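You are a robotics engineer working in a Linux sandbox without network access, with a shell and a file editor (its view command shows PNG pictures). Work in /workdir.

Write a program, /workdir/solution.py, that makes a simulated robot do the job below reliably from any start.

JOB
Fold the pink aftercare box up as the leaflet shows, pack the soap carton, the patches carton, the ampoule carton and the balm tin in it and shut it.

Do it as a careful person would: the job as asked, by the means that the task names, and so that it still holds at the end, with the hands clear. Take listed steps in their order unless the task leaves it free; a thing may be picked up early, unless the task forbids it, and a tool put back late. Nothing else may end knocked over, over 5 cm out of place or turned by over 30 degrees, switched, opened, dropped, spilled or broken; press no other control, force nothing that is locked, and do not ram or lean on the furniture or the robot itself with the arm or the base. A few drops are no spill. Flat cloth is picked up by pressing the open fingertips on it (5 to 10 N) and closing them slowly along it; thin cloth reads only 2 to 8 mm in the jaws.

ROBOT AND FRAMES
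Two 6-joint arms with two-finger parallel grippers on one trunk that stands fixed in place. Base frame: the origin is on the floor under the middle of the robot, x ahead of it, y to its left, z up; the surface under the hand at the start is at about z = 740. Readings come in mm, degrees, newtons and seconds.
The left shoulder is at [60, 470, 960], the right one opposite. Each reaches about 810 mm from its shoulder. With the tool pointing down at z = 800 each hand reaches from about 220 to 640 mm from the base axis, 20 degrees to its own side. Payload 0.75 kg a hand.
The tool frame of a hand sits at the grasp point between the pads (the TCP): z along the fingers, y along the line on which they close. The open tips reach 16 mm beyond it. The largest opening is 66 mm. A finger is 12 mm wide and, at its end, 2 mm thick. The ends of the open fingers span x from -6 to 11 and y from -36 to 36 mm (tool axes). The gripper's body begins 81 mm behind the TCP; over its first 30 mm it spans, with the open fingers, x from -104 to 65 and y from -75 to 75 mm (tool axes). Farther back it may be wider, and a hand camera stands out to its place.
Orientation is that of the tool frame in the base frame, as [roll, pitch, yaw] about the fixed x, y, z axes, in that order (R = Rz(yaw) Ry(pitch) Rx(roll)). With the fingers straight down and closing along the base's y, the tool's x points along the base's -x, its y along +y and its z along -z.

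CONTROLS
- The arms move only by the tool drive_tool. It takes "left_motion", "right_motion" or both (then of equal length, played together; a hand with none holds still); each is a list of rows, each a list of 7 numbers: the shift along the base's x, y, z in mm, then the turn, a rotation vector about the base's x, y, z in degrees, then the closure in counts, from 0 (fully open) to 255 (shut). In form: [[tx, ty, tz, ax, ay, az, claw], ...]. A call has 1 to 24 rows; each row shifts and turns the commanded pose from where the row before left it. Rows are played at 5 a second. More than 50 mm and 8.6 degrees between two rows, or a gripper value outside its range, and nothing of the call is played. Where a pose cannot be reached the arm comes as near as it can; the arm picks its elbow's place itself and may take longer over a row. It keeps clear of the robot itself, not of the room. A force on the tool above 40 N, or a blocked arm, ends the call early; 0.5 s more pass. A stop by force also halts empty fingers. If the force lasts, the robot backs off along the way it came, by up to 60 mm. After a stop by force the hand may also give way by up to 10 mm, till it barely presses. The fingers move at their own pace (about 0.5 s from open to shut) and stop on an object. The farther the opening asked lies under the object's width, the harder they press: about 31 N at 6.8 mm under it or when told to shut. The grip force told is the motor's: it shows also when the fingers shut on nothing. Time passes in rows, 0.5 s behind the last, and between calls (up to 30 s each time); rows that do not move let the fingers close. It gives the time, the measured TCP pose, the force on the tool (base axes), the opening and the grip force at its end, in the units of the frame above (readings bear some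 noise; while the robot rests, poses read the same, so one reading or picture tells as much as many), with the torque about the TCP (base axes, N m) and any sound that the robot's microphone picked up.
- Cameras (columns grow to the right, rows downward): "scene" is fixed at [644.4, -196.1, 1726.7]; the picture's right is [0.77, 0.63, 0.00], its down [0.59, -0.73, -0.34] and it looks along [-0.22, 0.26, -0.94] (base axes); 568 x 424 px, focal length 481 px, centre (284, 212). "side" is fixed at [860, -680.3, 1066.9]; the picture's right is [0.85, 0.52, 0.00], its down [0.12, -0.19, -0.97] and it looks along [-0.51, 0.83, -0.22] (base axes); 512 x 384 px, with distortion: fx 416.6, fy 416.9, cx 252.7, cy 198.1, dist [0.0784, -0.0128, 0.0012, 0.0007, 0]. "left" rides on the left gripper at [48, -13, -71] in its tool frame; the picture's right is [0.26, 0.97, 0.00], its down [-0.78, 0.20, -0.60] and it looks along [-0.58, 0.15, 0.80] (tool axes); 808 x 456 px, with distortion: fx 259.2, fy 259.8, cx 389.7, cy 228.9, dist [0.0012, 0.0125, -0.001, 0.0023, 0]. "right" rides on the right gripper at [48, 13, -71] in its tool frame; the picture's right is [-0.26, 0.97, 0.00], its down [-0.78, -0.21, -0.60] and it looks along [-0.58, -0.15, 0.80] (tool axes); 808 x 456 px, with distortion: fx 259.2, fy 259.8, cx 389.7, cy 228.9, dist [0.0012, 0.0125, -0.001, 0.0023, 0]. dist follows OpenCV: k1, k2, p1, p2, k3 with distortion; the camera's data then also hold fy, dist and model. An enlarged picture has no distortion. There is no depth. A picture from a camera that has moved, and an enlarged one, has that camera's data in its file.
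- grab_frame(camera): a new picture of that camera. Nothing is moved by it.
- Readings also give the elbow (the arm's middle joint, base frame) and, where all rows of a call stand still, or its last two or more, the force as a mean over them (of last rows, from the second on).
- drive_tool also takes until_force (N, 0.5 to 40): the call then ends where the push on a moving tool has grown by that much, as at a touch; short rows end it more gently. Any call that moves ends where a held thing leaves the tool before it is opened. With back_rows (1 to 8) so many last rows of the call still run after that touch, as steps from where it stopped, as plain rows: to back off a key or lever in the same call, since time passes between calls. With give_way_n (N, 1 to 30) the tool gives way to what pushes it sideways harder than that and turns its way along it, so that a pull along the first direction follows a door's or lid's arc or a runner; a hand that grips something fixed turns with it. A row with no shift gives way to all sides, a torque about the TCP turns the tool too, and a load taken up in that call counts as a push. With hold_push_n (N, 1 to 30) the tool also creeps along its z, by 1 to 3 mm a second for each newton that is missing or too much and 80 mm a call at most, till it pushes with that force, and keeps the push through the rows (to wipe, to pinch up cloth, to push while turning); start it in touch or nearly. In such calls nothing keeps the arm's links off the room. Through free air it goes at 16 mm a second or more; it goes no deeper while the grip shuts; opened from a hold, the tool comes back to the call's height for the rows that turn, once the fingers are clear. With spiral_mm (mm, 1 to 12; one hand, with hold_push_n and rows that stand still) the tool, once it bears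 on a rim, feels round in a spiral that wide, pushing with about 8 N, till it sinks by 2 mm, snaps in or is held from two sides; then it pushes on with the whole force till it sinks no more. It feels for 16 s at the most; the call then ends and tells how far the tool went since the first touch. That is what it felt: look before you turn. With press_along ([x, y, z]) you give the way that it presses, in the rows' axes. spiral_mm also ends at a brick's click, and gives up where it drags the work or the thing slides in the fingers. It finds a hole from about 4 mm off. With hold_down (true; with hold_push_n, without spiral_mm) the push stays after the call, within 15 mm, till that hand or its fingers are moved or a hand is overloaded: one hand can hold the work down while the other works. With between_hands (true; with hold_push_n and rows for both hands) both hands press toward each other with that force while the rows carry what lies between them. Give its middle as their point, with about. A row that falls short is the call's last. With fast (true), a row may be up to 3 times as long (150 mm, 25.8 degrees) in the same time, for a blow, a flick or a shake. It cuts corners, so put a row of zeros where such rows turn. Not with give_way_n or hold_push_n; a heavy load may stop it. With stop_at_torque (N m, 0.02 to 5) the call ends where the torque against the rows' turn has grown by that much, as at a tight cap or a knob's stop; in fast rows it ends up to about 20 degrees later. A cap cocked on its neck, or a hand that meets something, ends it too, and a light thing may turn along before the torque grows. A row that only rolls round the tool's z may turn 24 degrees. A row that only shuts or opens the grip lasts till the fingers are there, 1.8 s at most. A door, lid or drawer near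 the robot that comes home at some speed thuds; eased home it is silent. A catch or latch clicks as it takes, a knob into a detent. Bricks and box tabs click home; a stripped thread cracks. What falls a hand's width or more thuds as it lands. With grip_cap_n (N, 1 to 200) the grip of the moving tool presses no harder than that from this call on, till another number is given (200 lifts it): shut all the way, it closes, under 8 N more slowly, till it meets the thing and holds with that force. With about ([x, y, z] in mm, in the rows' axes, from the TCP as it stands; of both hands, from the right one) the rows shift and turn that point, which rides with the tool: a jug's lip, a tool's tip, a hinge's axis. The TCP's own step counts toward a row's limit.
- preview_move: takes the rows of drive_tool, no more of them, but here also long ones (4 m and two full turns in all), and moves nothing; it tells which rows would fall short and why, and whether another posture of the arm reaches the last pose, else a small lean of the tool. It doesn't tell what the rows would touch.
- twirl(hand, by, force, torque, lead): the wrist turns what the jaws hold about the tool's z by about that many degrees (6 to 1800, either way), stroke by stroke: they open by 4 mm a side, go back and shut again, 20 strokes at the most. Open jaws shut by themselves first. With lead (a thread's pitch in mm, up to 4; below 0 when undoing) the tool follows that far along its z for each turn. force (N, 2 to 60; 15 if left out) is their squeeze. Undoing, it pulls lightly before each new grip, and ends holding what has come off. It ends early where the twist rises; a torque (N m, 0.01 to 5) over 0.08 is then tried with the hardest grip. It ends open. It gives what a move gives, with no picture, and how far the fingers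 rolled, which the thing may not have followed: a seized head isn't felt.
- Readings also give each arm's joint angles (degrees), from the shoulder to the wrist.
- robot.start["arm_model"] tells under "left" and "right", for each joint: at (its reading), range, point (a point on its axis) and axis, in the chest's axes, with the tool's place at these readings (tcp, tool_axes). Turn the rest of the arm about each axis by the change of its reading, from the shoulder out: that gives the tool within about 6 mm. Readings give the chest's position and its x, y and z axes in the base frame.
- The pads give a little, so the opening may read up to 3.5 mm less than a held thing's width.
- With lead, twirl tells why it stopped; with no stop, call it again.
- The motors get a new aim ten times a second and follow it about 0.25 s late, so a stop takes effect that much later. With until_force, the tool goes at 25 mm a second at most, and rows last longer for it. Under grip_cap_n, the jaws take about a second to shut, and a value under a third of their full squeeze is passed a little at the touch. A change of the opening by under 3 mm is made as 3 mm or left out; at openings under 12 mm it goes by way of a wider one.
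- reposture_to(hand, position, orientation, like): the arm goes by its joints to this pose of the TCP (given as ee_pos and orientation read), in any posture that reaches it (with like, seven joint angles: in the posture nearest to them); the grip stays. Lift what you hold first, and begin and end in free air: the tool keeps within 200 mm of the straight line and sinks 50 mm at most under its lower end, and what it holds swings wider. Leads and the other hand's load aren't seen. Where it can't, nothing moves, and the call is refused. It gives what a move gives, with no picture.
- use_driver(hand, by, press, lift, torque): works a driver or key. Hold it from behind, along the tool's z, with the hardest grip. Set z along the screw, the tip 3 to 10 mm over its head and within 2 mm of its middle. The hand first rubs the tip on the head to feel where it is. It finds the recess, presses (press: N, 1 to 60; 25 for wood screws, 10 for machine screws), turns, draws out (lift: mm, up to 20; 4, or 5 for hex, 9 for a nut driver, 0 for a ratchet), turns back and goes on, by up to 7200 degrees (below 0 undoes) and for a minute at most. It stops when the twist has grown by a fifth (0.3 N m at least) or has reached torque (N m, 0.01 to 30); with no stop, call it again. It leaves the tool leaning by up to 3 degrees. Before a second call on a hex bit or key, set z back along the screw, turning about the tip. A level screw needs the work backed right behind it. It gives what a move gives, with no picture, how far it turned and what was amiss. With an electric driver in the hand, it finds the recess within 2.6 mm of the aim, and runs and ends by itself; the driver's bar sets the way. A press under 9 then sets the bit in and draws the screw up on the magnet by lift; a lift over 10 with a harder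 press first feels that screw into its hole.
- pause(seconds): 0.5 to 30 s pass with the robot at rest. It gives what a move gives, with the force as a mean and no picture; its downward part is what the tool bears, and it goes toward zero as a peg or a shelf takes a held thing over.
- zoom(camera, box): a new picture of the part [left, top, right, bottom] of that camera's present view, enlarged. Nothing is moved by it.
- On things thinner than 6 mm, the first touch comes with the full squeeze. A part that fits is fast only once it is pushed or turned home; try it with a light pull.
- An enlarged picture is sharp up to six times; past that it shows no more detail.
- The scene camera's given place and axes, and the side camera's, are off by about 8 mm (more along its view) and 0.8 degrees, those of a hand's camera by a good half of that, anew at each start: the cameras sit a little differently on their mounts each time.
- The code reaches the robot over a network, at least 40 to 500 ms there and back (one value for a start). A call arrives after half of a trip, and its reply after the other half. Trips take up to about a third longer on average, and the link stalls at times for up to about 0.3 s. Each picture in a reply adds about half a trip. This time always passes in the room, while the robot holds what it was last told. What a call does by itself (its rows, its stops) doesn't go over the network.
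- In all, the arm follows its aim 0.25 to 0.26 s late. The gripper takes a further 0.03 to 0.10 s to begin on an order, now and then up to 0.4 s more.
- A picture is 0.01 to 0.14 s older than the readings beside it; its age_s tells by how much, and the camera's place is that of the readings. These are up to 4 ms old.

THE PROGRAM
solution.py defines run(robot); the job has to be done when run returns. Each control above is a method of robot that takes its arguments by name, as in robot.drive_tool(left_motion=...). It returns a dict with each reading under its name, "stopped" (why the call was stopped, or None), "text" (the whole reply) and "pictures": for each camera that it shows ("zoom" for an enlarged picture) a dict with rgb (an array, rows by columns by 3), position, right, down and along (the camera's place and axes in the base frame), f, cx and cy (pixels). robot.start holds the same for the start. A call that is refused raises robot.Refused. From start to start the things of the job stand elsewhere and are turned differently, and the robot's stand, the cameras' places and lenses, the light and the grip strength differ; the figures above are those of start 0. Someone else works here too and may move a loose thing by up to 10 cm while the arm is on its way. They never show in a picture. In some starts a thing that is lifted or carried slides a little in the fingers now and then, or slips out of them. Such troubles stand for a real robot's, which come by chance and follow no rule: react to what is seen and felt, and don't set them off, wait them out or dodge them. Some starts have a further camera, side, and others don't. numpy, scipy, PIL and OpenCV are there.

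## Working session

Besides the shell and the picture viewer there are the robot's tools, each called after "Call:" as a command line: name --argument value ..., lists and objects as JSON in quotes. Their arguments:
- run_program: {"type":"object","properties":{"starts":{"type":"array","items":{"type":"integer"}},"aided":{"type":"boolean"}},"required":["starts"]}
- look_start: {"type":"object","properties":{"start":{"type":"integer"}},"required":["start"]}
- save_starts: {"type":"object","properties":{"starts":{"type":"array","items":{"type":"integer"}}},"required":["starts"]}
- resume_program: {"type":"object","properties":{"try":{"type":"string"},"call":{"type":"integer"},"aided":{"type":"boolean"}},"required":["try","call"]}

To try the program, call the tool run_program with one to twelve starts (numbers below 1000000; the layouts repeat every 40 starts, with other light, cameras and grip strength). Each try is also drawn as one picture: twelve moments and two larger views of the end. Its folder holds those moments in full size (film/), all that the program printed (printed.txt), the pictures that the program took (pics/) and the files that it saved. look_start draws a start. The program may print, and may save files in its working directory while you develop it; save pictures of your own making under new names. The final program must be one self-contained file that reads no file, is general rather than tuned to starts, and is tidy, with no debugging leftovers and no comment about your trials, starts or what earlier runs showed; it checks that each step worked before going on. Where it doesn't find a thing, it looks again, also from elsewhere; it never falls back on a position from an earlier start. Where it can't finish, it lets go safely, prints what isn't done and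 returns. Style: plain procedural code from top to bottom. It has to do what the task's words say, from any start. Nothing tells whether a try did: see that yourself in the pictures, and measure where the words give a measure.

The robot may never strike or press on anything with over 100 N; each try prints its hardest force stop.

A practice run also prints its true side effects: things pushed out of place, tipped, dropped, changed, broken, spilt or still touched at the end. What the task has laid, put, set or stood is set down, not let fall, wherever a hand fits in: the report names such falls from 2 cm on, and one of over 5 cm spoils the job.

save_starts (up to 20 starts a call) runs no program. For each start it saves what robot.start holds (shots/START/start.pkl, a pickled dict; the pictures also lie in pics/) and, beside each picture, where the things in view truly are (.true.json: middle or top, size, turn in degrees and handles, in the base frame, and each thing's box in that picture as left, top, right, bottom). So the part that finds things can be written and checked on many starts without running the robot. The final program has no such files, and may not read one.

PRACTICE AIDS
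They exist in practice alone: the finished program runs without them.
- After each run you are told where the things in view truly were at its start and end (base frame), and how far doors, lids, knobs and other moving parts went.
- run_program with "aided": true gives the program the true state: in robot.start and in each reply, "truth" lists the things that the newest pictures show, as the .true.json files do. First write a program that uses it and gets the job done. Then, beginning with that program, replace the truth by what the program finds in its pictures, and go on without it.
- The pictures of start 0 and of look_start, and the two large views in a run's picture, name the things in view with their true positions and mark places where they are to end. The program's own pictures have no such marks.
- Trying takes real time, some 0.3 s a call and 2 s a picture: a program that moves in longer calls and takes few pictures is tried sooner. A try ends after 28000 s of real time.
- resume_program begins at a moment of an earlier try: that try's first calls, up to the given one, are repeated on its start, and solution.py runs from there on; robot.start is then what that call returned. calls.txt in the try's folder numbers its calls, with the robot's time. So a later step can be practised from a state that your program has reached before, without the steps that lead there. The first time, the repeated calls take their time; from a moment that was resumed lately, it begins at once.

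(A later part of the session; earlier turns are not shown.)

```bash
cd /workdir && cat prog/f_front.py && cat tools/ed.py && cat tools/cands.py
```

```text
# ---------------------------------------------------------------- the ears

EARS_PLACE = (383, 114, -30)   # where the box lies while its front ears are folded
FRONT_PLACE = (370, 99, -30)   # and while its front wall is

# For each ear: its corner of the box, the hand that folds it, how that hand leans inward along x
# and along y, and the height of its tip (each at the start and at the end), and how far it bends the ear.
EARS = {'right front ear': ((1, -1), 'right', (4, -14), (8, 20), (13, 19), 132),
        'left front ear': ((-1, -1), 'right', (-9, -14), (3, 20), (15, 21), 132),
        'left back ear': ((-1, 1), 'left', (4, -14), (8, 33), (11, 22), 138),
        'right back ear': ((1, 1), 'left', (4, -14), (8, 33), (11, 22), 138)}


def ear_pose(name, angle, height, push=0):
    """The outer finger lies against the ear near its end."""
    (sx, sy), _, x_leans, y_leans, _, _ = EARS[name]
    z = lean(-sx * np.interp(angle, (60, 130), x_leans), -sy * np.interp(angle, (0, 70), y_leans))
    along = np.array([-sx * sind(angle), sy * cosd(angle), 0])
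    normal = np.array([sx * cosd(angle), sy * sind(angle), 0])
    bulk = np.array([(side * (5 + 0.32 * back), -sx * y, -back) for back in (0, 30) for side in (-1, 1)
                     for y in (0.1 * back, 2 + 0.47 * back)]) @ tool_axes(z, (0, -1, 0)).T
    tip = np.array([sx * 88.5, sy * 63.3, height]) + 45 * along + (1.2 - (bulk @ normal).min()) * normal
    return pose(tip, z, (0, -1, 0), 30, -sx, -push * normal)


def fold_ear(name):
    """Swings an ear in till it stays across the box. The finger rises on the way, which keeps the ear off the floor."""
    (sx, sy), hand, _, _, (low, high), goal = EARS[name]
    for _ in range(5):
        approach(hand, lambda: pose((sx * 55, sy * 65 - 25, 125), lean(0, -sy * 8), (0, -1, 0), OPEN), around(name, 50))
        angle = state['angles'][name]
        if angle > 70:
            return
        start = np.clip(angle - 15, -18, 50)
        swing = [ear_pose(name, now, np.interp(now - angle, (0, 70), (low, high)), np.interp(now - angle, (0, 20, 70), (0, 1, 2)))
                 for now in np.linspace(angle, goal, 9)]
        go(**{hand: [ear_pose(name, start, 85), ear_pose(name, start, low)]})
        go(40, **{hand: swing[:6]})
        if np.linalg.norm(off_aim(hand)[:2]) < 12:
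            go(40, **{hand: swing[6:]})
            wait(5)
            go(60, **{hand: [ear_pose(name, now, high) for now in (110, 90, 70, 55)] + [ear_pose(name, 55, 90)]})
            state['angles'][name] = 70.0
        else:
            go(60, **{hand: swing[4::-1] + [ear_pose(name, start, 85)]})
        resync(hand)
    raise Trouble(f'the {name} does not stay in')


def pin(hand, spot, z, x=(0, -1, 0)):
    """The shut fingers hold the floor down at this spot."""
    def at(up, press=0, width=0):
        return pose((*spot, CARD + 2 + up), z, x, width, push=-press * UP)

    before = state['box']
    approach(hand, lambda: at(110, width=OPEN))
    if box_shift(before) > 20:
        raise Trouble('the box has been moved')
    go(**{hand: [at(95)] * 5 + [at(12)]})
    go(25, **{hand: [at(0), at(0, 20)]})


def unpin(hand):
    go(**{hand: arms[hand]['aim']._replace(load=np.zeros(6))})
    rise(hand, 95)


def fold_front_ears():
    arrange(*EARS_PLACE, 10)
    pin('left', (-5, 45), lean(10, -22))
    fold_ear('right front ear')
    fold_ear('left front ear')
    park('right')
    unpin('left')


# ---------------------------------------------------------------- the front wall

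GRIP_X = np.array([33.0, 0, 0])   # the right hand works on the front wall to the right of its middle
HOLD = 15                         # and holds it at this height, once it stands
FRONT = ('front wall', 'wall top', 'inner wall')


def slope(angle):
    """The direction that rises from the box's y axis by this angle."""
    return np.array([0, cosd(angle), sind(angle)])


def wall_point(wall, r):
    return GRIP_X + (0, -66.5, 1.2) + r * slope(180 - wall)


def front_point(wall, total, r):
    """The point on the inner wall's outer face, r from its crease; total is the sum of the three creases."""
    top = np.interp(total - wall, (60, 120, 170), (8, 22, 55))
    return wall_point(wall, 51.2) + 6.8 * slope(180 - wall - top) + r * slope(180 - total) + 1.2 * slope(270 - total)


def front_angles():
    return state['angles']['front wall'], sum(state['angles'][name] for name in FRONT)


def front_stage(creases, sides=76, ears=80):
    return dict(zip(FRONT, creases)) | {'left side': sides, 'right side': sides, 'left front ear': ears, 'right front ear': ears}


# how the front may stand before it is rolled in, or after it has sprung back
ROLLED_IN = front_stage((90, 84, 96), 89, 89)
FRONT_STAGES = [front_stage((wall, top, inner)) for wall in (0, 14, 27, 40, 52)
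                for top, inner in ((2, 20), (4, 42), (6, 62), (25, 65), (45, 65), (50, 10))] + [
    front_stage((65, 55, 65)), front_stage((78, 75, 90), 85, 85), ROLLED_IN]


def look_at_front():
    approach('right', lambda: pose((15, -115, 135), lean(0, 12), (-1, 0, 0), OPEN), FRONT_STAGES)
    return front_angles()


def wall_pose(height, down=0, width=9, squeeze=0, least=5):
    """The right hand's fingers stand on either side of the doubled front wall, as upright as its reach allows."""
    tip = GRIP_X + (0, -63, height)
    distance = np.linalg.norm((in_base(state['box'], tip) - SHOULDER['right'])[:2])
    tilt = max(least, np.interp(distance, (587, 642), (2, 17)))
    return pose(tip, lean(0, tilt), (-1, 0, 0), width, push=(0, 0.2 * down, -down), squeeze=squeeze)


def hold_front():
    """The right hand takes the box by its doubled front wall."""
    approach('right', lambda: wall_pose(130, width=OPEN))
    go(right=wall_pose(80, width=30))
    go(60, right=wall_pose(HOLD, width=30))
    go(30, cap=14, right=[wall_pose(HOLD, squeeze=SHUT)] * 5)
    if not 4 < reading('right', 'gripper_width') < 13:
        raise Trouble('the front wall is not in the hand')


def slanting_pose(tip, tilt, width, finger, push=(0, 0, 0), back=0):
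    """The right hand's fingers point toward the lid, and a little to the left, which avoids the wrist's singularity."""
    aside = np.interp(tilt, (12, 32), (0, 25))
    z = cosd(aside) * lean(0, tilt) - (sind(aside), 0, 0)
    return pose(tip - back * z, z, (-1, 0, 0), width, finger, push)


def lift_front():
    """The near finger bears on the hook close to its crease, and lifts the front wall off the table by friction."""
    def at(wall, off=0, back=0, inward=0, lift=0):
        push = inward * slope(-wall) + lift * slope(90 - wall)
        return slanting_pose(front_point(wall, wall + hook, 4) - (0, off, 0), 50, OPEN, -1, push, back)

    hook = fold_of('inner wall')
    travel('right', at(0, 8, 130))
    go(right=at(0, 8, 30))
    go(40, right=[at(0, 8), at(0), at(0, inward=7)])
    go(40, right=[at(wall, inward=inward, lift=2) for wall, inward in ((8, 7), (18, 7), (30, 5), (42, 4), (56, 3))])
    wait(3)
    go(60, right=[at(40), at(28, 4), at(20, 12, 10), at(20, 12, 130)])
    state['angles']['front wall'] = 28.0


def roll_front():
    """The near finger raises the front wall and backs it, while the far one rolls the inner wall in over the ears.

    The wall has to stand before the hook touches the ears, or the hook drags them inward and jams on them.
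    """
    def raising(wall, width=OPEN, back=0):
        push = np.interp(wall, (25, 90), (0, 4)) * (back == 0)
        return slanting_pose(wall_point(wall, 45) + 1.2 * slope(270 - wall), 57, width, -1, push * slope(90 - wall), back)

    def rolling(total, wall=85):
        tilt = np.interp(total, (140, 162, 195, 210, 255), (56, 40, 14, 4, 2))
        tip = front_point(wall, total, np.interp(total, (140, 200), (39, 36))) + slope(270 - total)
        width = ((tip - wall_point(wall, 0)) @ slope(90 - wall) + 1.2) / cosd(90 - wall - tilt)
        push = (0, 2, -np.interp(total, (145, 225), (0, 7)))
        return slanting_pose(tip, tilt, width, 1, push)._replace(squeeze=SHUT * (total > 215))

    start = front_angles()[0] - 10
    travel('right', raising(start, back=130))
    go(right=raising(start, back=22))
    go(50, right=[raising(wall) for wall in np.linspace(start, 84, 8)])
    go(35, cap=12, right=[raising(84, 52)] * 3)
    if reading('right', 'gripper_width') > 57:
        raise Trouble('the far finger has caught on the edge of the inner wall')
    if not bear_down('right', [rolling(total) for total in (162, 180, 195, 210, 225, 240, 255)], 35, 14, 12):
        raise Trouble('the inner wall meets resistance')
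    go(30, right=[wall_pose(np.clip(tip_now('right')[2], 5, 15), 4, squeeze=SHUT, least=2)] * 8)
    if not 4 < reading('right', 'gripper_width') < 22:
        raise Trouble('the doubled wall is not in the hand')


def ridge_pose(y, height, press=0):
    return pose((-72, y, height), lean(21, -13), (-0.6, -0.8, 0), push=-press * UP)


def land_on_ridge(hand, at, y):
    """Sets the shut tips on the doubled wall at this y, by the poses at(). Returns the aim that brought them there."""
    aim = y + 1
    for _ in range(3):
        go(60, **{hand: at(aim, 68)})
        go(25, **{hand: [at(aim, 56), at(aim, 54, 5)]})
        miss = tip_now(hand)[1] - y
        if abs(miss) < 2:
            break
        aim -= 0.8 * miss
    return aim


def press_tabs_home():
    """While the right hand pinches the doubled wall, the left presses on its ridge till both tabs have clicked.

    The hard pinch brings the tabs over their slots; they sink in as it eases.
    """
    aside, pinch = pose((-120, 0, 115), lean(21, -10), (0, -1, 0)), arms['right']['aim']
    unpin('left')
    go(left=[aside, aside._replace(width=OPEN)])
    state['angles'].update(front_stage((90, 60, 119), 88, 89))
    look('left')
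    state['angles'].update(ROLLED_IN)
    go(left=[aside, ridge_pose(-60, 90)])
    for y in (-61, -61.5, -59.5, -63.5, -58, -65):
        aim = land_on_ridge('left', ridge_pose, y)
        for _ in range(3):
            if state['clicks'] < 2 and tip_now('left')[2] > 48:
                go(30, cap=200, right=[pinch] * 10)
                go(25, left=ridge_pose(aim, 54, 26))
                go(30, right=[pinch._replace(width=reading('right', 'gripper_width') + 5, squeeze=0)] * 15)
        if state['clicks'] >= 2:
            break
    go(30, right=[pinch._replace(width=40, load=np.zeros(6), squeeze=0)] * 2)
    wait(4)
    go(left=[ridge_pose(aim, 56), ridge_pose(aim, 90), aside])
    rise('right', 90)


def crease_front():
    """Bends the inner wall to a hook."""
    park('right')
    fold_flat('inner wall', 54, lambda: arrange(*EARS_PLACE, 26), 0.5)


def fold_front():
    """Raises the front wall, and rolls the hook in till its tabs hold."""
    for tries in range(5):
        wall, total = front_angles()
        if wall > 80 and total > 240 and (state['clicks'] >= 2 or tries == 4):
            return
        if wall < 12 and total - wall < 42:
            crease_front()
        if wall < 60:
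            arrange(*FRONT_PLACE, 12)
        pin('left', (-22, 55), lean(10, -25))
        wall, total = look_at_front()
        if wall < 18 and (wall >= 12 or total - wall >= 42):
            lift_front()
            wall, total = look_at_front()
        if wall < 18:
            unpin('left')
            continue
        if wall > 80 and total > 240:
            hold_front()
        else:
            state['clicks'] = 0
            roll_front()
        press_tabs_home()
        look_at_front()
    raise Trouble('the front wall does not hold')
import os
def _p(f): return '/workdir/'+f if os.path.exists('/workdir/'+f) else '/workdir/prog/'+f+'.py'*(not f.endswith('.py'))
def sub(f,a,b,n=1):
    f=_p(f); s=open(f).read(); assert s.count(a)>=1,(f,a); open(f,'w').write(s.replace(a,b) if n==0 else s.replace(a,b,n))
def between(f,a,b,new):
    f=_p(f); s=open(f).read(); i=s.index(a); j=s.index(b,i) if b else len(s); open(f,'w').write(s[:i]+new+s[j:])
# cands.py run ... : saves every candidate fit of every doubtful look -> /tmp/cands.pkl
import os; os.environ['OMP_NUM_THREADS']=os.environ['OPENBLAS_NUM_THREADS']='1'
import sys; ARGS=sys.argv[1:]; sys.argv=sys.argv[:1]
exec(open('/workdir/tools/show.py').read()); cv2.setNumThreads(0)
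src=open('/workdir/prog/b_vision.py').read(); exec(src[src.index('def fit_box'):].replace("score=score)","score=score,px=pixels.astype('f4'),each=np.where(found,1-0.25*miss**2,-1).astype('f4'),panel=panel.astype('i1'),prior=0.5*stiffness@moved**2)"))
from multiprocessing import Pool
_fb=fit_box; F=[]
def fit_box(*a): F.append(_fb(*a)); return F[-1]
def job(a):
    d,rec=a; F.clear(); ok,v,fit,err,line=replay(d,rec)
    return dict(d=d,n=rec['n'],hand=rec['hand'],truth=rec['truth'],doubt=list(rec['doubt']),fits=[f for f in F if 'px' in f])
jobs=[(d,r) for a in ARGS for d in sorted(glob.glob('/workdir/runs/'+a+'*')) for r in pickle.load(open(d+'/looks.pkl','rb')) if r['calibrated'] and r['doubt'] and r['ok']]
print(len(jobs),flush=True); out=[]; t=time.time()
with Pool(2) as p:
    for o in p.imap(job,jobs):
        out.append(o)
        if len(out)%100==0 or len(out)==len(jobs): pickle.dump(out,open('/tmp/cands.pkl','wb')); print(len(out),round(time.time()-t),flush=True)
```

```bash
cd /workdir && cat prog/b_vision.py && cat prog/d_looking.py
```

```text
# ---------------------------------------------------------------- pictures

def to_pixels(view, points):
    """Where points given in the camera's axes show, and whether they lie within the picture."""
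    depth = np.maximum(points[..., 2], 1.0)
    x, y = np.clip(points[..., 0] / depth, -3, 3), np.clip(points[..., 1] / depth, -3, 3)
    k1, k2, p1, p2, k3 = view['dist']
    r2 = x * x + y * y
    radial = 1 + r2 * (k1 + r2 * (k2 + r2 * k3))
    u = view['f'] * (x * radial + 2 * p1 * x * y + p2 * (r2 + 2 * x * x)) + view['cx']
    v = view['fy'] * (y * radial + 2 * p2 * x * y + p1 * (r2 + 2 * y * y)) + view['cy']
    height, width = view['rgb'].shape[:2]
    inside = (points[..., 2] > 15) & (r2 < 3.6) & (u > 3) & (u < width - 4) & (v > 3) & (v < height - 4)
    return np.stack([u, v], -1), inside


def to_rays(view, pixels):
    matrix = np.array([[view['f'], 0, view['cx']], [0, view['fy'], view['cy']], [0, 0, 1]])
    xy = cv2.undistortPoints(np.asarray(pixels, float).reshape(-1, 1, 2), matrix, view['dist'])[:, 0]
    return np.c_[xy, np.ones(len(xy))]


def sample(image, pixels):
    return map_coordinates(image, [pixels[..., 1], pixels[..., 0]], order=1, mode='nearest')


def make_view(picture, R, t):
    """A picture with its camera's axes and place, and the maps that the fits work on."""
    view = dict(rgb=picture['rgb'], R=R, t=t, f=picture['f'], fy=picture.get('fy', picture['f']),
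                cx=picture['cx'], cy=picture['cy'], dist=np.array(picture.get('dist', [0.0] * 5), float))
    smooth = cv2.GaussianBlur(picture['rgb'].astype(np.float32), (0, 0), 0.8)
    red, green, blue = np.moveaxis(smooth, 2, 0)
    view['light'] = light = smooth.max(2)
    # red clips first in a bright picture; on card and wood alike it lies a third above green
    red = np.maximum(red, green * (1 + np.clip(np.minimum(red - 246, (256 - green) / 3) / 20, 0, 0.33)) * (red > 246))
    # about 0.7 for the card, lit or shaded, and about 0 for wood and greys
    colour = red - smooth.min(2)
    view['pink'] = np.clip((red + blue - 2 * green) / (colour + 15), 0, 0.8) * (blue < red)
    view['card'] = np.clip((view['pink'] - 0.35) / 0.15, -1, 1)
    view['open'] = np.ones_like(light)
    # the robot's own dark parts hide what is behind them
    dark = (light < 0.48 * np.percentile(light, 85)) & (cv2.blur(colour, (5, 5)) < 0.3 * light + 4)
    hide(view, cv2.morphologyEx(dark.astype(np.uint8), cv2.MORPH_OPEN, np.ones((9, 9), np.uint8)))
    # what is burnt out to white may be anything
    hide(view, cv2.morphologyEx((smooth.min(2) > 243).astype(np.uint8), cv2.MORPH_OPEN, np.ones((5, 5), np.uint8)))
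    return view


def hide(view, mask):
    """Takes these pixels, and a margin round them, out of the fits."""
    view['open'] *= 1 - cv2.dilate(mask, np.ones((7, 7), np.uint8))
    view['card'] *= view['open']


def find_steps(image, valid, pixels, normals, reach):
    """Along each normal, the offset and the size of the best drop in the image within the reach."""
    s = np.arange(-reach - 1.5, reach + 1.6, 0.5)
    line = pixels[:, None] + normals[:, None] * s[:, None]
    value, usable = sample(image, line), sample(valid, line) > 0.99
    drop = np.maximum(value[:, :-6] - value[:, 6:], 0) * (usable[:, :-6] & usable[:, 6:])
    s = s[3:-3]
    best = np.argmax(drop * (1 - 0.5 * (s / reach) ** 2), 1)
    weight = drop ** 2 * np.exp(-0.5 * ((s - s[best][:, None]) / 1.5) ** 2) + 1e-12
    return (weight * s).sum(1) / weight.sum(1), drop[np.arange(len(best)), best]


def edge_normals(view, points, along, outward):
    """Pixels of edge points (camera axes), whether they show, and the edges' normals in the picture."""
    pixels, inside = to_pixels(view, points)
    tangent = to_pixels(view, points + 0.5 * along)[0] - pixels
    normals = tangent[:, ::-1] * (1, -1) / (np.linalg.norm(tangent, axis=1)[:, None] + 1e-9)
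    side = ((to_pixels(view, points + 0.5 * outward)[0] - pixels) * normals).sum(1)
    return pixels, inside, normals * np.sign(side)[:, None]


def normal_gradient(view, points, normals):
    """How far an edge shifts in the picture, across itself, per mm that its point moves."""
    pixels = to_pixels(view, points)[0]
    return np.stack([((to_pixels(view, points + 0.1 * step)[0] - pixels) * normals).sum(1) * 10
                     for step in np.eye(3)], 1)


def robust_step(J, offset, weight, reach, stiffness, moved):
    """The step that best explains the edges' offsets, heeding outliers little, with a pull back to the start.

    Returns it with its information matrix and what is left of each offset.
    """
    step = np.zeros(len(moved))
    for k in range(5):
        heed = weight / (1 + ((offset - J @ step) / max(0.8, reach / (1 + k))) ** 2)
        information = J.T @ (J * heed[:, None]) + np.diag(stiffness)
        step = np.linalg.solve(information, J.T @ (heed * offset) - stiffness * moved)
    return step, information, offset - J @ step


# ---------------------------------------------------------------- seeing the box

def camera_in(box, view):
    return box[0].T @ view['R'], (view['t'] - box[1]) @ box[0]


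def box_edges(view, box, frames):
    """The edge points at which pink should give way to something else in this view."""
    R, eye = camera_in(box, view)
    face = frames[0][EDGE_PANEL, :, 2]
    outward = np.einsum('nij,nj->ni', frames[0][EDGE_PANEL], EDGE_NORMAL)
    points = placed(frames, EDGE_PANEL, EDGE_PLACE)
    sight = eye - points
    sight /= np.linalg.norm(sight, axis=1)[:, None]
    facing = (sight * face).sum(1)
    points = points + face * np.sign(facing)[:, None] * CARD / 2
    pixels, inside, normals = edge_normals(view, (points - eye) @ R, np.cross(face, outward) @ R, outward @ R)
    keep = inside & (np.abs(facing) > 0.12) & (sample(view['open'], pixels) > 0.99)
    # once the inner wall hangs down, it covers the front ears
    if frames[0][NAMES.index('inner wall'), 2, 1] > 0.9:
        keep &= np.array(['front ear' not in name for name in NAMES])[EDGE_PANEL]
    if not keep.any():
        return points[keep], pixels[keep], normals[keep], EDGE_PANEL[keep]
    points, pixels, normals, panel = points[keep], pixels[keep], normals[keep], EDGE_PANEL[keep]
    cut_shows = (EDGE_CUT & ((sight * outward).sum(1) > 0.4))[keep]
    within = first_hit(frames, eye, to_rays(view, pixels - 2 * normals) @ R.T)
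    beyond = first_hit(frames, eye, to_rays(view, pixels + 5 * normals) @ R.T)
    keep = (within == panel) & ((beyond < 0) | cut_shows)
    return points[keep], pixels[keep], normals[keep], panel[keep]


def search_box(view, box, angles, shift, turn, unsure=()):
    """The box frame, within this shift and turn on the table, that best matches the pink.

    Panels that move with the unsure creases are left out.
    """
    frames = panel_frames(angles)
    sure = ~MOVES_WITH[:, [NAMES.index(name) for name in unsure]].any(1)
    faces = placed(frames, FACE_PANEL, FACE_PLACE)[sure[FACE_PANEL]]
    rim = placed(frames, EDGE_PANEL, EDGE_PLACE + 6 * EDGE_NORMAL)[sure[EDGE_PANEL]][::2]
    centre = faces.mean(0) * (1, 1, 0)
    for step, thin in ((12, 3), (5, 1), (2, 1)):
        R, eye = camera_in(box, view)
        clear = rim[first_hit(frames, eye, rim - eye) < 0]
        points = np.vstack([faces, clear])[::thin]
        sign = np.r_[np.ones(len(faces)), -np.ones(len(clear))][::thin]
        card = cv2.GaussianBlur(view['card'], (0, 0), step / 3)
        offsets = np.arange(-(shift // step), shift // step + 1) * step
        shifts = np.array([(x, y, 0) for x in offsets for y in offsets], float)
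        best = (-np.inf, None, None)
        for yaw in np.arange(-(turn // (step / 2.5)), turn // (step / 2.5) + 1) * step / 2.5:
            moved = (points - centre) @ turned(UP, yaw).T + centre
            pixels, inside = to_pixels(view, ((moved - eye) @ R)[None] + (shifts @ R)[:, None])
            pixels = (pixels * inside[..., None] + 0.5).astype(int)
            match = card[pixels[..., 1], pixels[..., 0]] * inside * sign
            score = np.where(match < 0, 3 * match, match).sum(1)
            score -= 0.3 * np.minimum(np.linalg.norm(shifts, axis=1) + 2.5 * abs(yaw), 30) / thin
            if score.max() > best[0]:
                best = (score.max(), yaw, shifts[score.argmax()])
        spin = turned(UP, best[1])
        box = (box[0] @ spin, box[1] + box[0] @ (best[2] + centre - spin @ centre))
        shift, turn = step + 3, step / 2.5 + 1.3
    return box


def pink_covered(view, box, frames):
    """How many points of a coarse grid in the picture the card would cover that are pink, less those that are not."""
    if 'grid' not in view:
        height, width = view['card'].shape
        v, u = np.mgrid[4:height:7, 4:width:7].reshape(2, -1)
        known = view['open'][v, u] > 0
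        view['grid'] = to_rays(view, np.c_[u, v][known]), view['card'][v, u][known]
    rays, card = view['grid']
    R, eye = camera_in(box, view)
    return card[first_hit(frames, eye, rays @ R.T) >= 0].sum()


def fit_box(view, box, angles, doubt, sway):
    """Fits the box frame and the creases to the card's edges.

    doubt gives the spread of each crease that may be fitted, sway that of the frame's height and tilt.
    Returns the frame, the angles, their spreads and the number and share of the edge points found.
    """
    names = list(doubt)
    index = [NAMES.index(name) for name in names]
    angles, (R, t) = dict(angles), box
    stiffness = 1 / np.array([8, 8, sway[0], sway[1], sway[1], 3] + [doubt[name] for name in names]) ** 2
    moved = np.zeros(len(stiffness))
    for reach in (20, 14, 9, 6, 4, 3, 3) if sway[0] > 5 else (10, 7, 4, 3, 3):
        frames = panel_frames(angles)
        points, pixels, normals, panel = box_edges(view, (R, t), frames)
        if len(points) < 10:
            return dict(box=(R, t), angles=angles, spread=dict(doubt), found=0, share=0.0, sure=np.inf, score=-np.inf)
        offset, drop = find_steps(view['pink'], view['open'], pixels, normals, reach)
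        R_camera, eye = camera_in((R, t), view)
        gradient = normal_gradient(view, (points - eye) @ R_camera, normals) @ R_camera.T
        columns = [gradient, np.radians(np.cross(points, gradient))]
        for name, j in zip(names, index):
            lever = points - frames[0][j] @ [*PANELS[name][1], 0] - frames[1][j]
            swing = np.cross(frames[0][j] @ CREASE_AXIS[name], lever)
            columns.append((np.radians((swing * gradient).sum(1)) * MOVES_WITH[panel, j])[:, None])
        step, information, miss = robust_step(np.hstack(columns), offset, 0.25 * (drop > 0.15), reach, stiffness, moved)
        moved += step
        R, t = R @ rotation(np.radians(step[3:6])), t + R @ step[:3]
        for name, change in zip(names, step[6:]):
            angles[name] += change
    covariance = np.linalg.inv(information)
    spread = np.sqrt(np.diag(covariance))
    found = (drop > 0.15) & (np.abs(miss) < 2)
    score = (np.where(found, 1 - 0.25 * miss ** 2, -1).sum() + pink_covered(view, (R, t), panel_frames(angles))
             - 0.5 * stiffness @ moved ** 2)
    return dict(box=(R, t), angles=angles, spread=dict(zip(names, spread[6:])), found=int(found.sum()),
                share=found.mean(), sure=max(spread[0], spread[1]), covariance=covariance[:6, :6], score=score)


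# ---------------------------------------------------------------- looking with the hands

# The finger on the tool's +y side, with y counted from half the opening: three straight stretches
# of its outline as the hand's camera sees it (both ends, and the way out), and its bulk.
FINGER_OUTLINE = [((9.2, 2.5, 14), (13.2, 11.1, -6), (1, 0.3, 0.3)),
                  ((6.9, -0.5, 16), (1.1, -0.5, 16), (0, -1, 0.3)),
                  ((-1.9, -0.2, 13), (-16.7, 3.8, -29), (-0.5, -1, 0))]
FINGER_BULK = np.array([(8.8, -0.5, 16), (-0.8, -0.5, 16), (8.8, 1.6, 16), (18, 22, -30), (-17, 4, -30),
                        (-23, 5.5, -47), (-23, 26, -47), (24, 26, -47)])


def hand_view(hand):
    """A new picture from this hand's camera, with the fingers and what they hold taken out of it."""
    picture = state['robot'].grab_frame(camera=hand)['pictures'][hand]
    p, R = chain(arms[hand]['model'], true_joints(hand))[:2]
    R_mount, t_mount = arms[hand]['mount']
    view = make_view(picture, R @ R_mount, p + R @ t_mount)
    half = reading(hand, 'gripper_width') / 2
    bulks = [(FINGER_BULK + (0, half, 0)) * (1, finger, 1) for finger in (1, -1)]
    if arms[hand]['holds']:
        bulks.append(np.array([TIP + (x, y, z) for x in (-40, 40) for y in (-half - 3, half + 3) for z in (-15, 10)]))
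    mask = np.zeros(view['open'].shape, np.uint8)
    for points in bulks:
        pixels = to_pixels(view, (points - t_mount) @ R_mount)[0]
        cv2.fillConvexPoly(mask, cv2.convexHull(np.round(pixels).astype(np.int32)), 1)
    hide(view, mask)
    view['clear'] = 1.0 - cv2.dilate(mask, np.ones((5, 5), np.uint8))
    return view


def fit_mount(hand):
    """Finds how the camera sits on the hand from the outline of the open fingers. Returns whether they showed well."""
    wait(0.5)
    view = hand_view(hand)
    points, along, outward = [], [], []
    for finger in (1, -1):
        for a, b, out in FINGER_OUTLINE:
            line = (np.linspace(a, b, 11) + (0, OPEN / 2, 0)) * (1, finger, 1)
            points += list(line)
            along += [unit(line[1] - line[0])] * len(line)
            outward += [np.multiply(out, (1, finger, 1))] * len(line)
    points, along, outward = np.array(points), np.array(along), np.array(outward)
    R0, t0 = arms[hand]['mount']
    normals = edge_normals(view, (points - t0) @ R0, along @ R0, outward @ R0)[2]
    shifts = np.mgrid[-16:17:2, -16:17:2, -16:17:2].reshape(3, -1).T
    pixels = to_pixels(view, (points - t0 - shifts[:, None]) @ R0)[0]
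    light = np.log(view['light'] + 20)
    contrast = np.clip(sample(light, pixels + 4 * normals) - sample(light, pixels - 4 * normals), -1, 0.8)
    change = np.r_[shifts[contrast.sum(1).argmax()], np.zeros(3)]
    stiffness = 1 / np.array([5, 5, 5, 0.3, 0.3, 0.3]) ** 2
    for reach in (7, 4, 3, 3):
        R, t = rotation(np.radians(change[3:])) @ R0, t0 + change[:3]
        pixels, _, normals = edge_normals(view, (points - t) @ R, along @ R, outward @ R)
        offset, rise = find_steps(-view['light'], np.ones_like(light), pixels, normals, reach)
        gradient = normal_gradient(view, (points - t) @ R, normals) @ R.T
        J = -np.c_[gradient, np.radians(np.cross(points - t, gradient))]
        step, _, miss = robust_step(J, offset, 1.0 * (rise > 25), reach, stiffness, change)
        change += step
    if np.mean((rise > 25) & (np.abs(miss) < 1)) < 0.8:
        return False
    arms[hand]['mount'] = rotation(np.radians(change[3:])) @ R0, t0 + change[:3]
    return True


def facing_pose(hand, target, distance, forward, sideways, roll):
    """The pose whose camera has this point in the clear, at that distance.

    The fingers lean away from the shoulder and to the left by these angles, and are rolled about their line.
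    """
    outward = unit((target - SHOULDER[hand]) * (1, 1, 0))
    z = np.array([outward, np.cross(UP, outward), UP]).T @ lean(forward, sideways)
    R = tool_axes(z, turned(UP, roll) @ -outward)
    eye = target - distance * R @ unit((-0.28, 0, 1))
    return Pose(eye - R @ (48, 0, -71), R, OPEN, np.zeros(6), 0)


def box_is_held():
    return reading('right', 'grip_force') > 4 and reading('right', 'gripper_width') > 4 and not arms['right']['holds']


def weigh_in(hand, fit, still):
    """Refines the estimate by one sighting of the box, which must lie flat on the table.

    still says that the box has not been touched since the last look. Returns whether the sighting made sense.
    """
    R, t = fit['box']
    if not still:
        forget(PLACE, (30, 30, 15))
    box = state['box'] if still else flat_frame(t[0], t[1], yaw_of(R))
    p, _, J, _ = chain(arms[hand]['model'], true_joints(hand))
    H = np.zeros((6, 27))
    H[:, OFFSETS[hand]] = H[:, NUDGES[hand]] = np.vstack([np.radians(J[:3] + np.cross(J[3:].T, t - p).T), J[3:]])
    H[[0, 1, 5], PLACE] = -np.eye(3)
    miss = np.r_[t - box[1], np.degrees(rotation_vector(R @ box[0].T))]
    axes = np.kron(np.eye(2), R)
    # a box that is held by its front wall may rock by some degrees about that wall's ridge
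    rocking = box_is_held() * axes @ (0, 2.9, 3.3, 3, 0, 0)
    noise = 0.25 * axes @ fit['covariance'] @ axes.T + np.outer(rocking, rocking) + np.diag([0.1] * 3 + [0.005] * 3)
    trust = np.linalg.inv(H @ state['covariance'] @ H.T + noise)
    if miss @ trust @ miss > 60:
        return still and weigh_in(hand, fit, False)
    gain = state['covariance'] @ H.T @ trust
    state['estimate'][PLACE] = *box[1][:2], yaw_of(box[0])
    state['estimate'] -= gain @ miss
    state['covariance'] -= gain @ H @ state['covariance']
    state['box'] = flat_frame(*state['estimate'][PLACE])
    return True


def creases_for(name, angle, share=0.1):
    """The creases' angles when a panel has been folded till it stays at this angle.

    The inner wall hangs on two creases, which share the angle. A side that is folded far bends its ears back.
    """
    if name == 'inner wall':
        return {'wall top': share * angle, name: (1 - share) * angle}
    if name.endswith('side'):
        return {name: angle} | {name.replace('side', f'{end} ear'): min(0, 1.3 * (77 - angle)) for end in ('front', 'back')}
    return {name: angle}


def fold_of(name):
    return state['angles'][name] + state['angles']['wall top'] * (name == 'inner wall')


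def around(name, span):
    """Guesses at how far a panel is folded, this much to either side of what was last known."""
    angle = fold_of(name)
    return [creases_for(name, guess, share) for guess in np.arange(max(min(0, angle), angle - span), angle + span + 1, 10)
            for share in ((0.1, 0.8) if name == 'inner wall' else (1,))]


def see_box(view, guesses, shift, turn, sway):
    """Searches the view for the box, and fits it from each guess at its doubtful creases."""
    angles = state['angles']
    doubtful = [name for name in angles if any(name in guess for guess in guesses)]
    box = search_box(view, state['box'], angles, shift, turn, doubtful) if shift else state['box']
    spreads = {name: 2.0 if abs(angles[name]) > 3 else 0.7 for name in angles} | dict.fromkeys(doubtful, 6.0)
    fits = [fit_box(view, box, angles | guess, spreads, sway) for guess in [{}, *guesses]]
    return max(fits, key=lambda fit: fit['score'])


def look(hand, guesses=(), still=False):
    """Finds the box and the doubtful creases with this hand's camera. Returns whether it did."""
    state['guesses'] = guesses or state['guesses']
    wait(0.5)
    view = hand_view(hand)
    sway = (5.0, 3.0) if box_is_held() else (3.0, 1.0) if state['calibrated'] else (12.0, 4.0)
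    fits = []
    for shift, turn, enough in ((12, 5, 0.88), (0, 0, 0.7), (125, 45, 0.7)):
        fits.append(see_box(view, guesses, shift, turn, sway))
        for fit in sorted(fits, key=lambda fit: -fit['score']):
            if fit['found'] >= 30 and fit['share'] > enough and fit['sure'] < 5 and weigh_in(hand, fit, still):
                state['angles'] = fit['angles']
                return True
    return False


# distance, forward lean, sideways lean and roll for looks from afar
FAR_VIEWS = {'left': [(340, 0, 0, -20), (260, 0, 30, -70), (340, 20, -30, -70), (280, 0, 15, 20), (300, 20, -30, -35)],
             'right': [(260, 20, 0, 35), (340, 35, 30, 35), (300, 30, -15, 0), (260, 35, 15, -20)]}


def far_views(hand):
    """Takes the hand to each of its views from afar that it can reach."""
    for view in FAR_VIEWS[hand]:
        target = state['box'][1] + state['box'][0] @ ((0, 30, 0) if hand == 'left' else (20, -20, 0))
        target = facing_pose(hand, target + 70 * UP * (state['angles']['back wall'] > 15), *view)
        if within_reach(hand, target):
            travel(hand, target)
            yield


def find_box(hand, guesses=()):
    """Looks for the box from afar, from one place after another."""
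    rise(hand, 150)
    if not any(look(hand, guesses) for _ in far_views(hand)):
        raise Trouble('the box is not to be seen')


def box_shift(frame):
    """How far the box lies from this frame, in mm; a degree of turn counts as 2 mm."""
    return max(np.linalg.norm(state['box'][1] - frame[1]), 2 * abs(yaw_of(frame[0].T @ state['box'][0])))


def approach(hand, hover, guesses=(), still=False):
    """Takes the hand to hover(), a pose over the box, and looks, till the box lies where it was thought."""
    for _ in range(4):
        before = state['box']
        travel(hand, hover())
        if not look(hand, guesses, still):
            break
        if box_shift(before) < 20:
            return
    raise Trouble('the box is not to be seen from near')


def calibrate():
    """Finds the blank, how each camera sits on its hand, and the offsets of the joints."""
    state.update(box=flat_frame(340, 125, -45), calibrated=False)
    for hand in HANDS:
        if not any(fit_mount(hand) for _ in far_views(hand)):
            raise Trouble(f'the {hand} camera does not make out its fingers')
        seen = 0
        for _ in far_views(hand):
            seen += look(hand, still=seen > 0 or hand == 'right')
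        park(hand)
        if seen < 2:
            raise Trouble(f'the {hand} camera does not find the blank')
        # the first joint's offset stays open: it shows only in how well the two hands agree
        forget(slice(OFFSETS[hand].start + 1, OFFSETS[hand].stop), np.zeros(5))
    for hand in HANDS:
        forget(OFFSETS[hand], np.zeros(6))
    state['calibrated'] = True
```

```bash
cd /workdir && cat prog/j_shut.py prog/z_run.py prog/g_back.py
```

```text
# ---------------------------------------------------------------- shutting the lid

SHUTTING_PLACE = (350, 55, -42)
AJAR = 148.0   # the sum of the back wall's and the lid's angles at which the right hand takes over


def corner_pose(wall, total, r, width, push=0, off=(0, 0, 0)):
    """The left hand's front finger lies on the lid, r from its crease, and its rear one behind the back wall."""
    tilt = np.interp(total, (50, 100, AJAR), (40, 46, 48))
    out = 2.5 + max(0, (123 - r) * np.tan(np.radians(115 - tilt - total))) * (total < 100)
    return pose(lid_point(wall, total, r, out) + off, lean(0, -tilt), (-1, 0, 0), width, -1, push * slope(total + 90))


def backing_pose(r, push=0, off=(0, 0, 0)):
    """The left hand's front finger keeps the lid ajar, and its rear one pushes on the back wall with this force."""
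    tip = lid_point(90, AJAR, r, 2.5)
    return pose(tip + off, lean(0, -48), (-1, 0, 0), (68.5 - tip[1]) / cosd(48), -1, (0, -push, -100 / r))


def backstop_pose(y, z=38, push=0):
    return pose((0, y, z), lean(-35, 40), (0, -1, 0), 24, push=(0, push, 0))


def front_view():
    return pose((0, -120, 130), lean(0, 30), (0, -1, 0), OPEN)


def tuck_pose(total, flap, push=0, off=(0, 0, 0)):
    """The right hand's near fingertip lies on the flap, and its far one on the lid or just over it."""
    inward = slope(total + flap + 90)
    tip = lid_point(90, total, 123.2) + 22 * slope(total + flap) - 1.2 * inward
    return pose(tip + off, lean(0, max(3, total - 149)), (-1, 0, 0), 44, -1, push * inward)


def press_pose(total, push=0, up=0, width=OPEN):
    """The right hand's far fingertip lies on the lid, and its near one is in front of it."""
    return pose(lid_point(90, total, 82, 1.2) + up * UP, lean(0, 3), (-1, 0, 0), width, 1, -push * UP)


def swing_lid_over():
    """The right hand keeps the box from sliding while the left stands the back wall up and bends the lid over."""
    wall, start = lid_angles()
    lid = start - wall
    # once the lid's crease is soft, the push has to come close to it, or the wings land on the back ears
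    soft = lid > 20
    rising = [(now, total, np.interp(total, (80, 100), (85, 10 if soft else 44)),
               12 if soft else np.interp(total, (60, 90), (46, OPEN)))
              for now, total in np.linspace((wall, start), (90, 90 + max(lid, 10)), 7)]
    bending = [] if soft else [(90, total, 44, OPEN, 7) for total in (115, 130)]
    rise('left', 220)
    travel('left', corner_pose(*rising[0], off=(0, 32, 150)))
    travel('right', backstop_pose(-90, 110))
    go(right=backstop_pose(-88))
    go(30, right=backstop_pose(-73))
    go(left=[corner_pose(*rising[0], off=off) for off in ((0, 32, 5), 8 * slope(start - 90))])
    go(50, cap=30, left=[corner_pose(*stage, np.interp(stage[0], (wall, 90), (1, 2.5 + soft))) for stage in rising])
    go(40, left=[corner_pose(*stage) for stage in bending] + [backing_pose(44, 4)] * 2, right=backstop_pose(-73, push=4 if soft else 6))
    if off_aim('left')[2] > 9:
        raise Trouble('the lid meets resistance')
    wait(3)
    go(30, left=[backing_pose(44, 0.5)] * 3, right=backstop_pose(-73, push=1))
    go(right=[backstop_pose(-100, 45), backstop_pose(-125, 80), front_view()])
    state['angles'].update({'back wall': 90, 'lid': AJAR - 90})
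    if not look('right', [{'lid': lid} for lid in range(42, 75, 4)] + LID_STAGES) or lid_angles()[1] < 134:
        raise Trouble('the lid has slipped from under the left hand')


def tuck_flap():
    """The right hand bends the flap, guides it in behind the front wall and presses the lid home.

    The left hand keeps the box from sliding away, from where it now touches the back wall.
    """
    start, flap = lid_angles()[1], state['angles']['flap']
    behind = np.array([0, tip_now('left', 1)[1] - 70.5, 0])
    go(right=[tuck_pose(start, flap, off=off) for off in ((0, -20, 45), (0, 2, 25), (0, 0, 5))])
    for share in (0.33, 0.67, 1):
        go(40, cap=30, right=tuck_pose(start, flap + share * (99 - flap), 6.5 * share),
           left=backing_pose(44 - 24 * share, 5 * share, behind))
    stages = [stage for stage in ((150, 105), (155, 109), (159, 109), (163, 107), (167, 103)) if stage[0] > start]
    for deeper in (0, 6, 12):
        if bear_down('right', [tuck_pose(*stage, 7, (0, deeper, 0)) for stage in stages], 40, 5, 4):
            break
    else:
        raise Trouble('the flap lands on the front wall')
    go(40, right=[press_pose(173, 3, width=50), press_pose(177, 3), press_pose(182, 7)], left=backing_pose(20, 2, behind + 3 * UP))
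    wait(4)
    go(30, right=[press_pose(180), press_pose(180, up=20)], left=backing_pose(44, off=(0, 30, 20)))
    go(right=press_pose(180, up=90), left=backing_pose(44, off=(0, 60, 130)))
    state['angles'].update(SHUT_LID)


def settle_front():
    """The right hand presses the doubled front wall down once more, now that the flap leans on it."""
    def at(y, height, press=0):
        return pose((0, y, height), lean(0, -8), (0, -1, 0), push=-press * UP)

    state['angles'].update(SHUT_LID)
    approach('right', front_view)
    travel('right', at(-61, 100))
    aim = land_on_ridge('right', at, -61)
    go(25, right=at(aim, 54, 25))
    wait(4)
    go(60, right=[at(aim, 56), at(aim, 110)])
    park('right')


def shut_lid():
    for _ in range(3):
        park('left')
        shift_box(*SHUTTING_PLACE, 15)
        approach('right', front_view, around('flap', 20))
        park('right')
        look_at_lid(still=True)
        if lid_angles()[1] < 130:
            swing_lid_over()
            tuck_flap()
            park('right')
            look_at_lid()
        if lid_angles()[1] > 172:
            park('left')
            settle_front()
            look_at_lid()
        if lid_angles()[1] > 172:
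            return park('left')
    raise Trouble('the lid does not stay shut')


# ---------------------------------------------------------------- the job

TRIES = 6
STEPS = [('find the blank', calibrate),
         ('fold the left side up', fold_left_side),
         ('fold the right side up', fold_right_side),
         ('fold the front ears in', fold_front_ears),
         ('crease the inner wall', crease_front),
         ('roll the front wall in', fold_front),
         ('fold the back ears in', fold_back_ears),
         ('crease the wings', fold_wings),
         ('crease the flap', fold_flap),
         ('fold the back wall up', raise_back),
         ('find the items', find_items),
         *[(f'pack the {name}', partial(pack, name)) for name in ITEMS],
         ('shut the lid', shut_lid)]


def ease_off():
    """Takes the load off both hands, and puts a held item back where it was taken."""
    go(40, **{hand: [arms[hand]['aim']] * 3 for hand in HANDS})
    name = arms['right']['holds']
    if name:
        rise('right', 90)
        travel('right', grip_pose(name, state['items'][name], 80))
        set_down(state['items'][name])


def withdraw(hand):
    here = arms[hand]['aim']
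    here = here._replace(width=min(OPEN, here.width + 20))
    if here.p[2] < TABLE + 200:
        go(40, **{hand: [here] * 5 + [here._replace(p=here.p - 55 * here.R[:, 2])]})
    rise(hand, 150)
    park(hand)


def let_go():
    """Takes the hands clear of the box, the upper one first."""
    hands = sorted(HANDS, key=lambda hand: -reading(hand, 'ee_pos')[2])
    for move in (ease_off, partial(withdraw, hands[0]), partial(withdraw, hands[1])):
        for hand in HANDS:
            take_stock(hand)
        with suppress(Trouble, state['robot'].Refused):
            move()


def attempt(name, step):
    """Does one step; after trouble it lets go, finds the box anew and tries again."""
    for tries in range(TRIES):
        try:
            if tries and state['calibrated']:
                park('right')
                find_box('left', state['guesses'])
                park('left')
            step()
            return True
        except (Trouble, state['robot'].Refused) as trouble:
            print(f'Could not {name}: {trouble}')
            let_go()
    return False


def run(robot):
    start_up(robot)
    for number, (name, step) in enumerate(STEPS):
        if not attempt(name, step):
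            print('Not done:', '; '.join(name for name, _ in STEPS[number:]))
            return


# ---------------------------------------------------------------- the back wall and the lid

BACK_PLACE = (361, 96, -18)   # where the box lies while its back is folded


def carry(x, y, yaw, down=2):
    """Slides the held box to this place, and holds it down there with that force."""
    go(30, right=wall_pose(HOLD, 2, squeeze=SHUT))
    state['box'] = flat_frame(x, y, yaw)
    go(40, right=[wall_pose(HOLD, 2, squeeze=SHUT), wall_pose(HOLD, down, squeeze=SHUT)])


def let_front_go():
    go(30, right=wall_pose(HOLD, 2, squeeze=SHUT))
    go(60, right=[wall_pose(HOLD, width=30)] * 4 + [wall_pose(85, width=30)])
    resync('right')


def shift_box(x, y, yaw, leeway):
    """Moves the box, once its front wall stands, unless it lies about here already."""
    if box_shift(flat_frame(x, y, yaw)) > leeway:
        park('left')
        hold_front()
        carry(x, y, yaw)
        let_front_go()
        park('right')


def fold_back_ears():
    park('left')
    hold_front()
    carry(*BACK_PLACE, 14)
    fold_ear('left back ear')
    fold_ear('right back ear')
    park('left')
    let_front_go()
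    park('right')


def fold_wings():
    for name, inset in (('right wing', 7), ('left wing', 16)):
        fold_flat(name, 90, lambda: shift_box(*BACK_PLACE, 18), inset)


def fold_flap():
    """The flap is creased only part of the way: its spring against the front wall keeps the lid shut."""
    fold_flat('flap', 52, lambda: shift_box(*BACK_PLACE, 28))


def lid_point(wall, total, r, out=0):
    """The point r along the lid and that far off its middle plane, on the outside."""
    return np.array([0, 66.5, 1.2]) + 51 * slope(wall) + r * slope(total) + out * slope(total - 90)


def lid_angles():
    return state['angles']['back wall'], state['angles']['back wall'] + state['angles']['lid']


# how the lid may stand: on its way up, sprung open again, or shut
SHUT_LID = {'back wall': 88, 'lid': 94, 'flap': 85}
LID_STAGES = [{'back wall': wall, 'lid': lid} for wall, lid in (
    (0, 0), (12, 0), (24, 0), (36, 0), (48, 0), (10, 30), (10, 45), (20, 15), (35, 20), (50, 15), (50, 30), (38, 38))] + [
    {'back wall': 51, 'lid': 50, 'flap': flap} for flap in (30, 45, 60, 80)] + [SHUT_LID]


def look_at_lid(still=False):
    approach('left', lambda: pose((-40, 110, 250), lean(15, -5), (-1, 0, 0), OPEN), LID_STAGES + around('flap', 10), still)


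def lift_lid():
    """The left hand lifts the lid by its flap and keeps it taut, so that the crease under the back wall breaks."""
    def at(angles, width, out=0, pull=0, squeeze=0):
        wall, total = angles
        way = total - 0.16 * wall + state['angles']['flap']
        tip = lid_point(wall, total, 123.2) + (24 + out) * slope(way)
        return pose(tip, -slope(way - 0.12 * wall), (-1, 0, 0), width, push=pull * slope(total), squeeze=squeeze)

    start, bent = lid_angles(), max(0, state['angles']['lid'])
    top, rest = (60, 72 + bent / 3), (29, 35 + bent / 2)
    travel('left', at(start, 30, 70))
    go(60, left=at(start, 30))
    go(30, cap=15, left=[at(start, 3, squeeze=SHUT)] * 2)
    go(60, left=[at(angles, 3, pull=min(7, 3 + bent / 6), squeeze=SHUT) for angles in np.linspace(start, top, 8)])
    wait(5)
    go(60, left=[at(angles, 3, squeeze=SHUT) for angles in np.linspace(top, rest, 4)])
    go(60, left=[at(rest, 30)] * 4 + [at(rest, 30, 60)])
    resync('left')
    state['angles'].update({'back wall': 26.0, 'lid': 2 + bent / 2})


def push_lid_up():
    """The shut fingers of the left hand get under the lid, and push it up till the back wall stands."""
    wall, start = lid_angles()

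    def at(total, push=0, off=(0, 0, 0)):
        tilt = np.clip(113 - total, 22, 48)
        out = 1.2 + max(0, 38 * np.tan(np.radians(108 - tilt - total))) * (total < 100)
        across = slope(-tilt)
        tip = lid_point(np.interp(total, (start, 104), (wall, 88)), total, 85, out)
        tip += 5 * across * np.sign(across @ slope(total - 90))
        return pose(tip + off, lean(0, -tilt), (0, -1, 0), push=push * slope(total + 90))

    behind = 45 * slope(max(start, 35) - 15) + (0, 15, 0)
    rise('left', 220)
    travel('left', at(start, off=behind + 110 * UP))
    go(left=[at(start, off=behind - 5 * UP), at(start, off=8 * slope(start - 90))])
    go(50, left=[at(total, 1.5) for total in np.linspace(start, 104, 8)])
    wait(2)
    go(60, left=[at(total) for total in (90, 75, 60, 50)] + [at(50, off=(0, 55, 20)), at(50, off=(0, 55, 120))])
    resync('left')
    state['angles'].update({'back wall': 48.0, 'lid': 4.0})


def raise_back():
    """Folds the back wall up, which springs back half way, and slides the box to where it is packed."""
    shift_box(*BACK_PLACE, 20)
    park('left')
    pin('right', (0, 8), lean(0, 30), (-1, 0, 0))
    for tries in range(6):
        look_at_lid()
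        wall = lid_angles()[0]
        if wall > 38 - tries:
            park('left')
            unpin('right')
            return shift_box(*PACKING_PLACE, 10)
        if wall < 17:
            lift_lid()
        else:
            push_lid_up()
    raise Trouble('the back wall does not come up')
```

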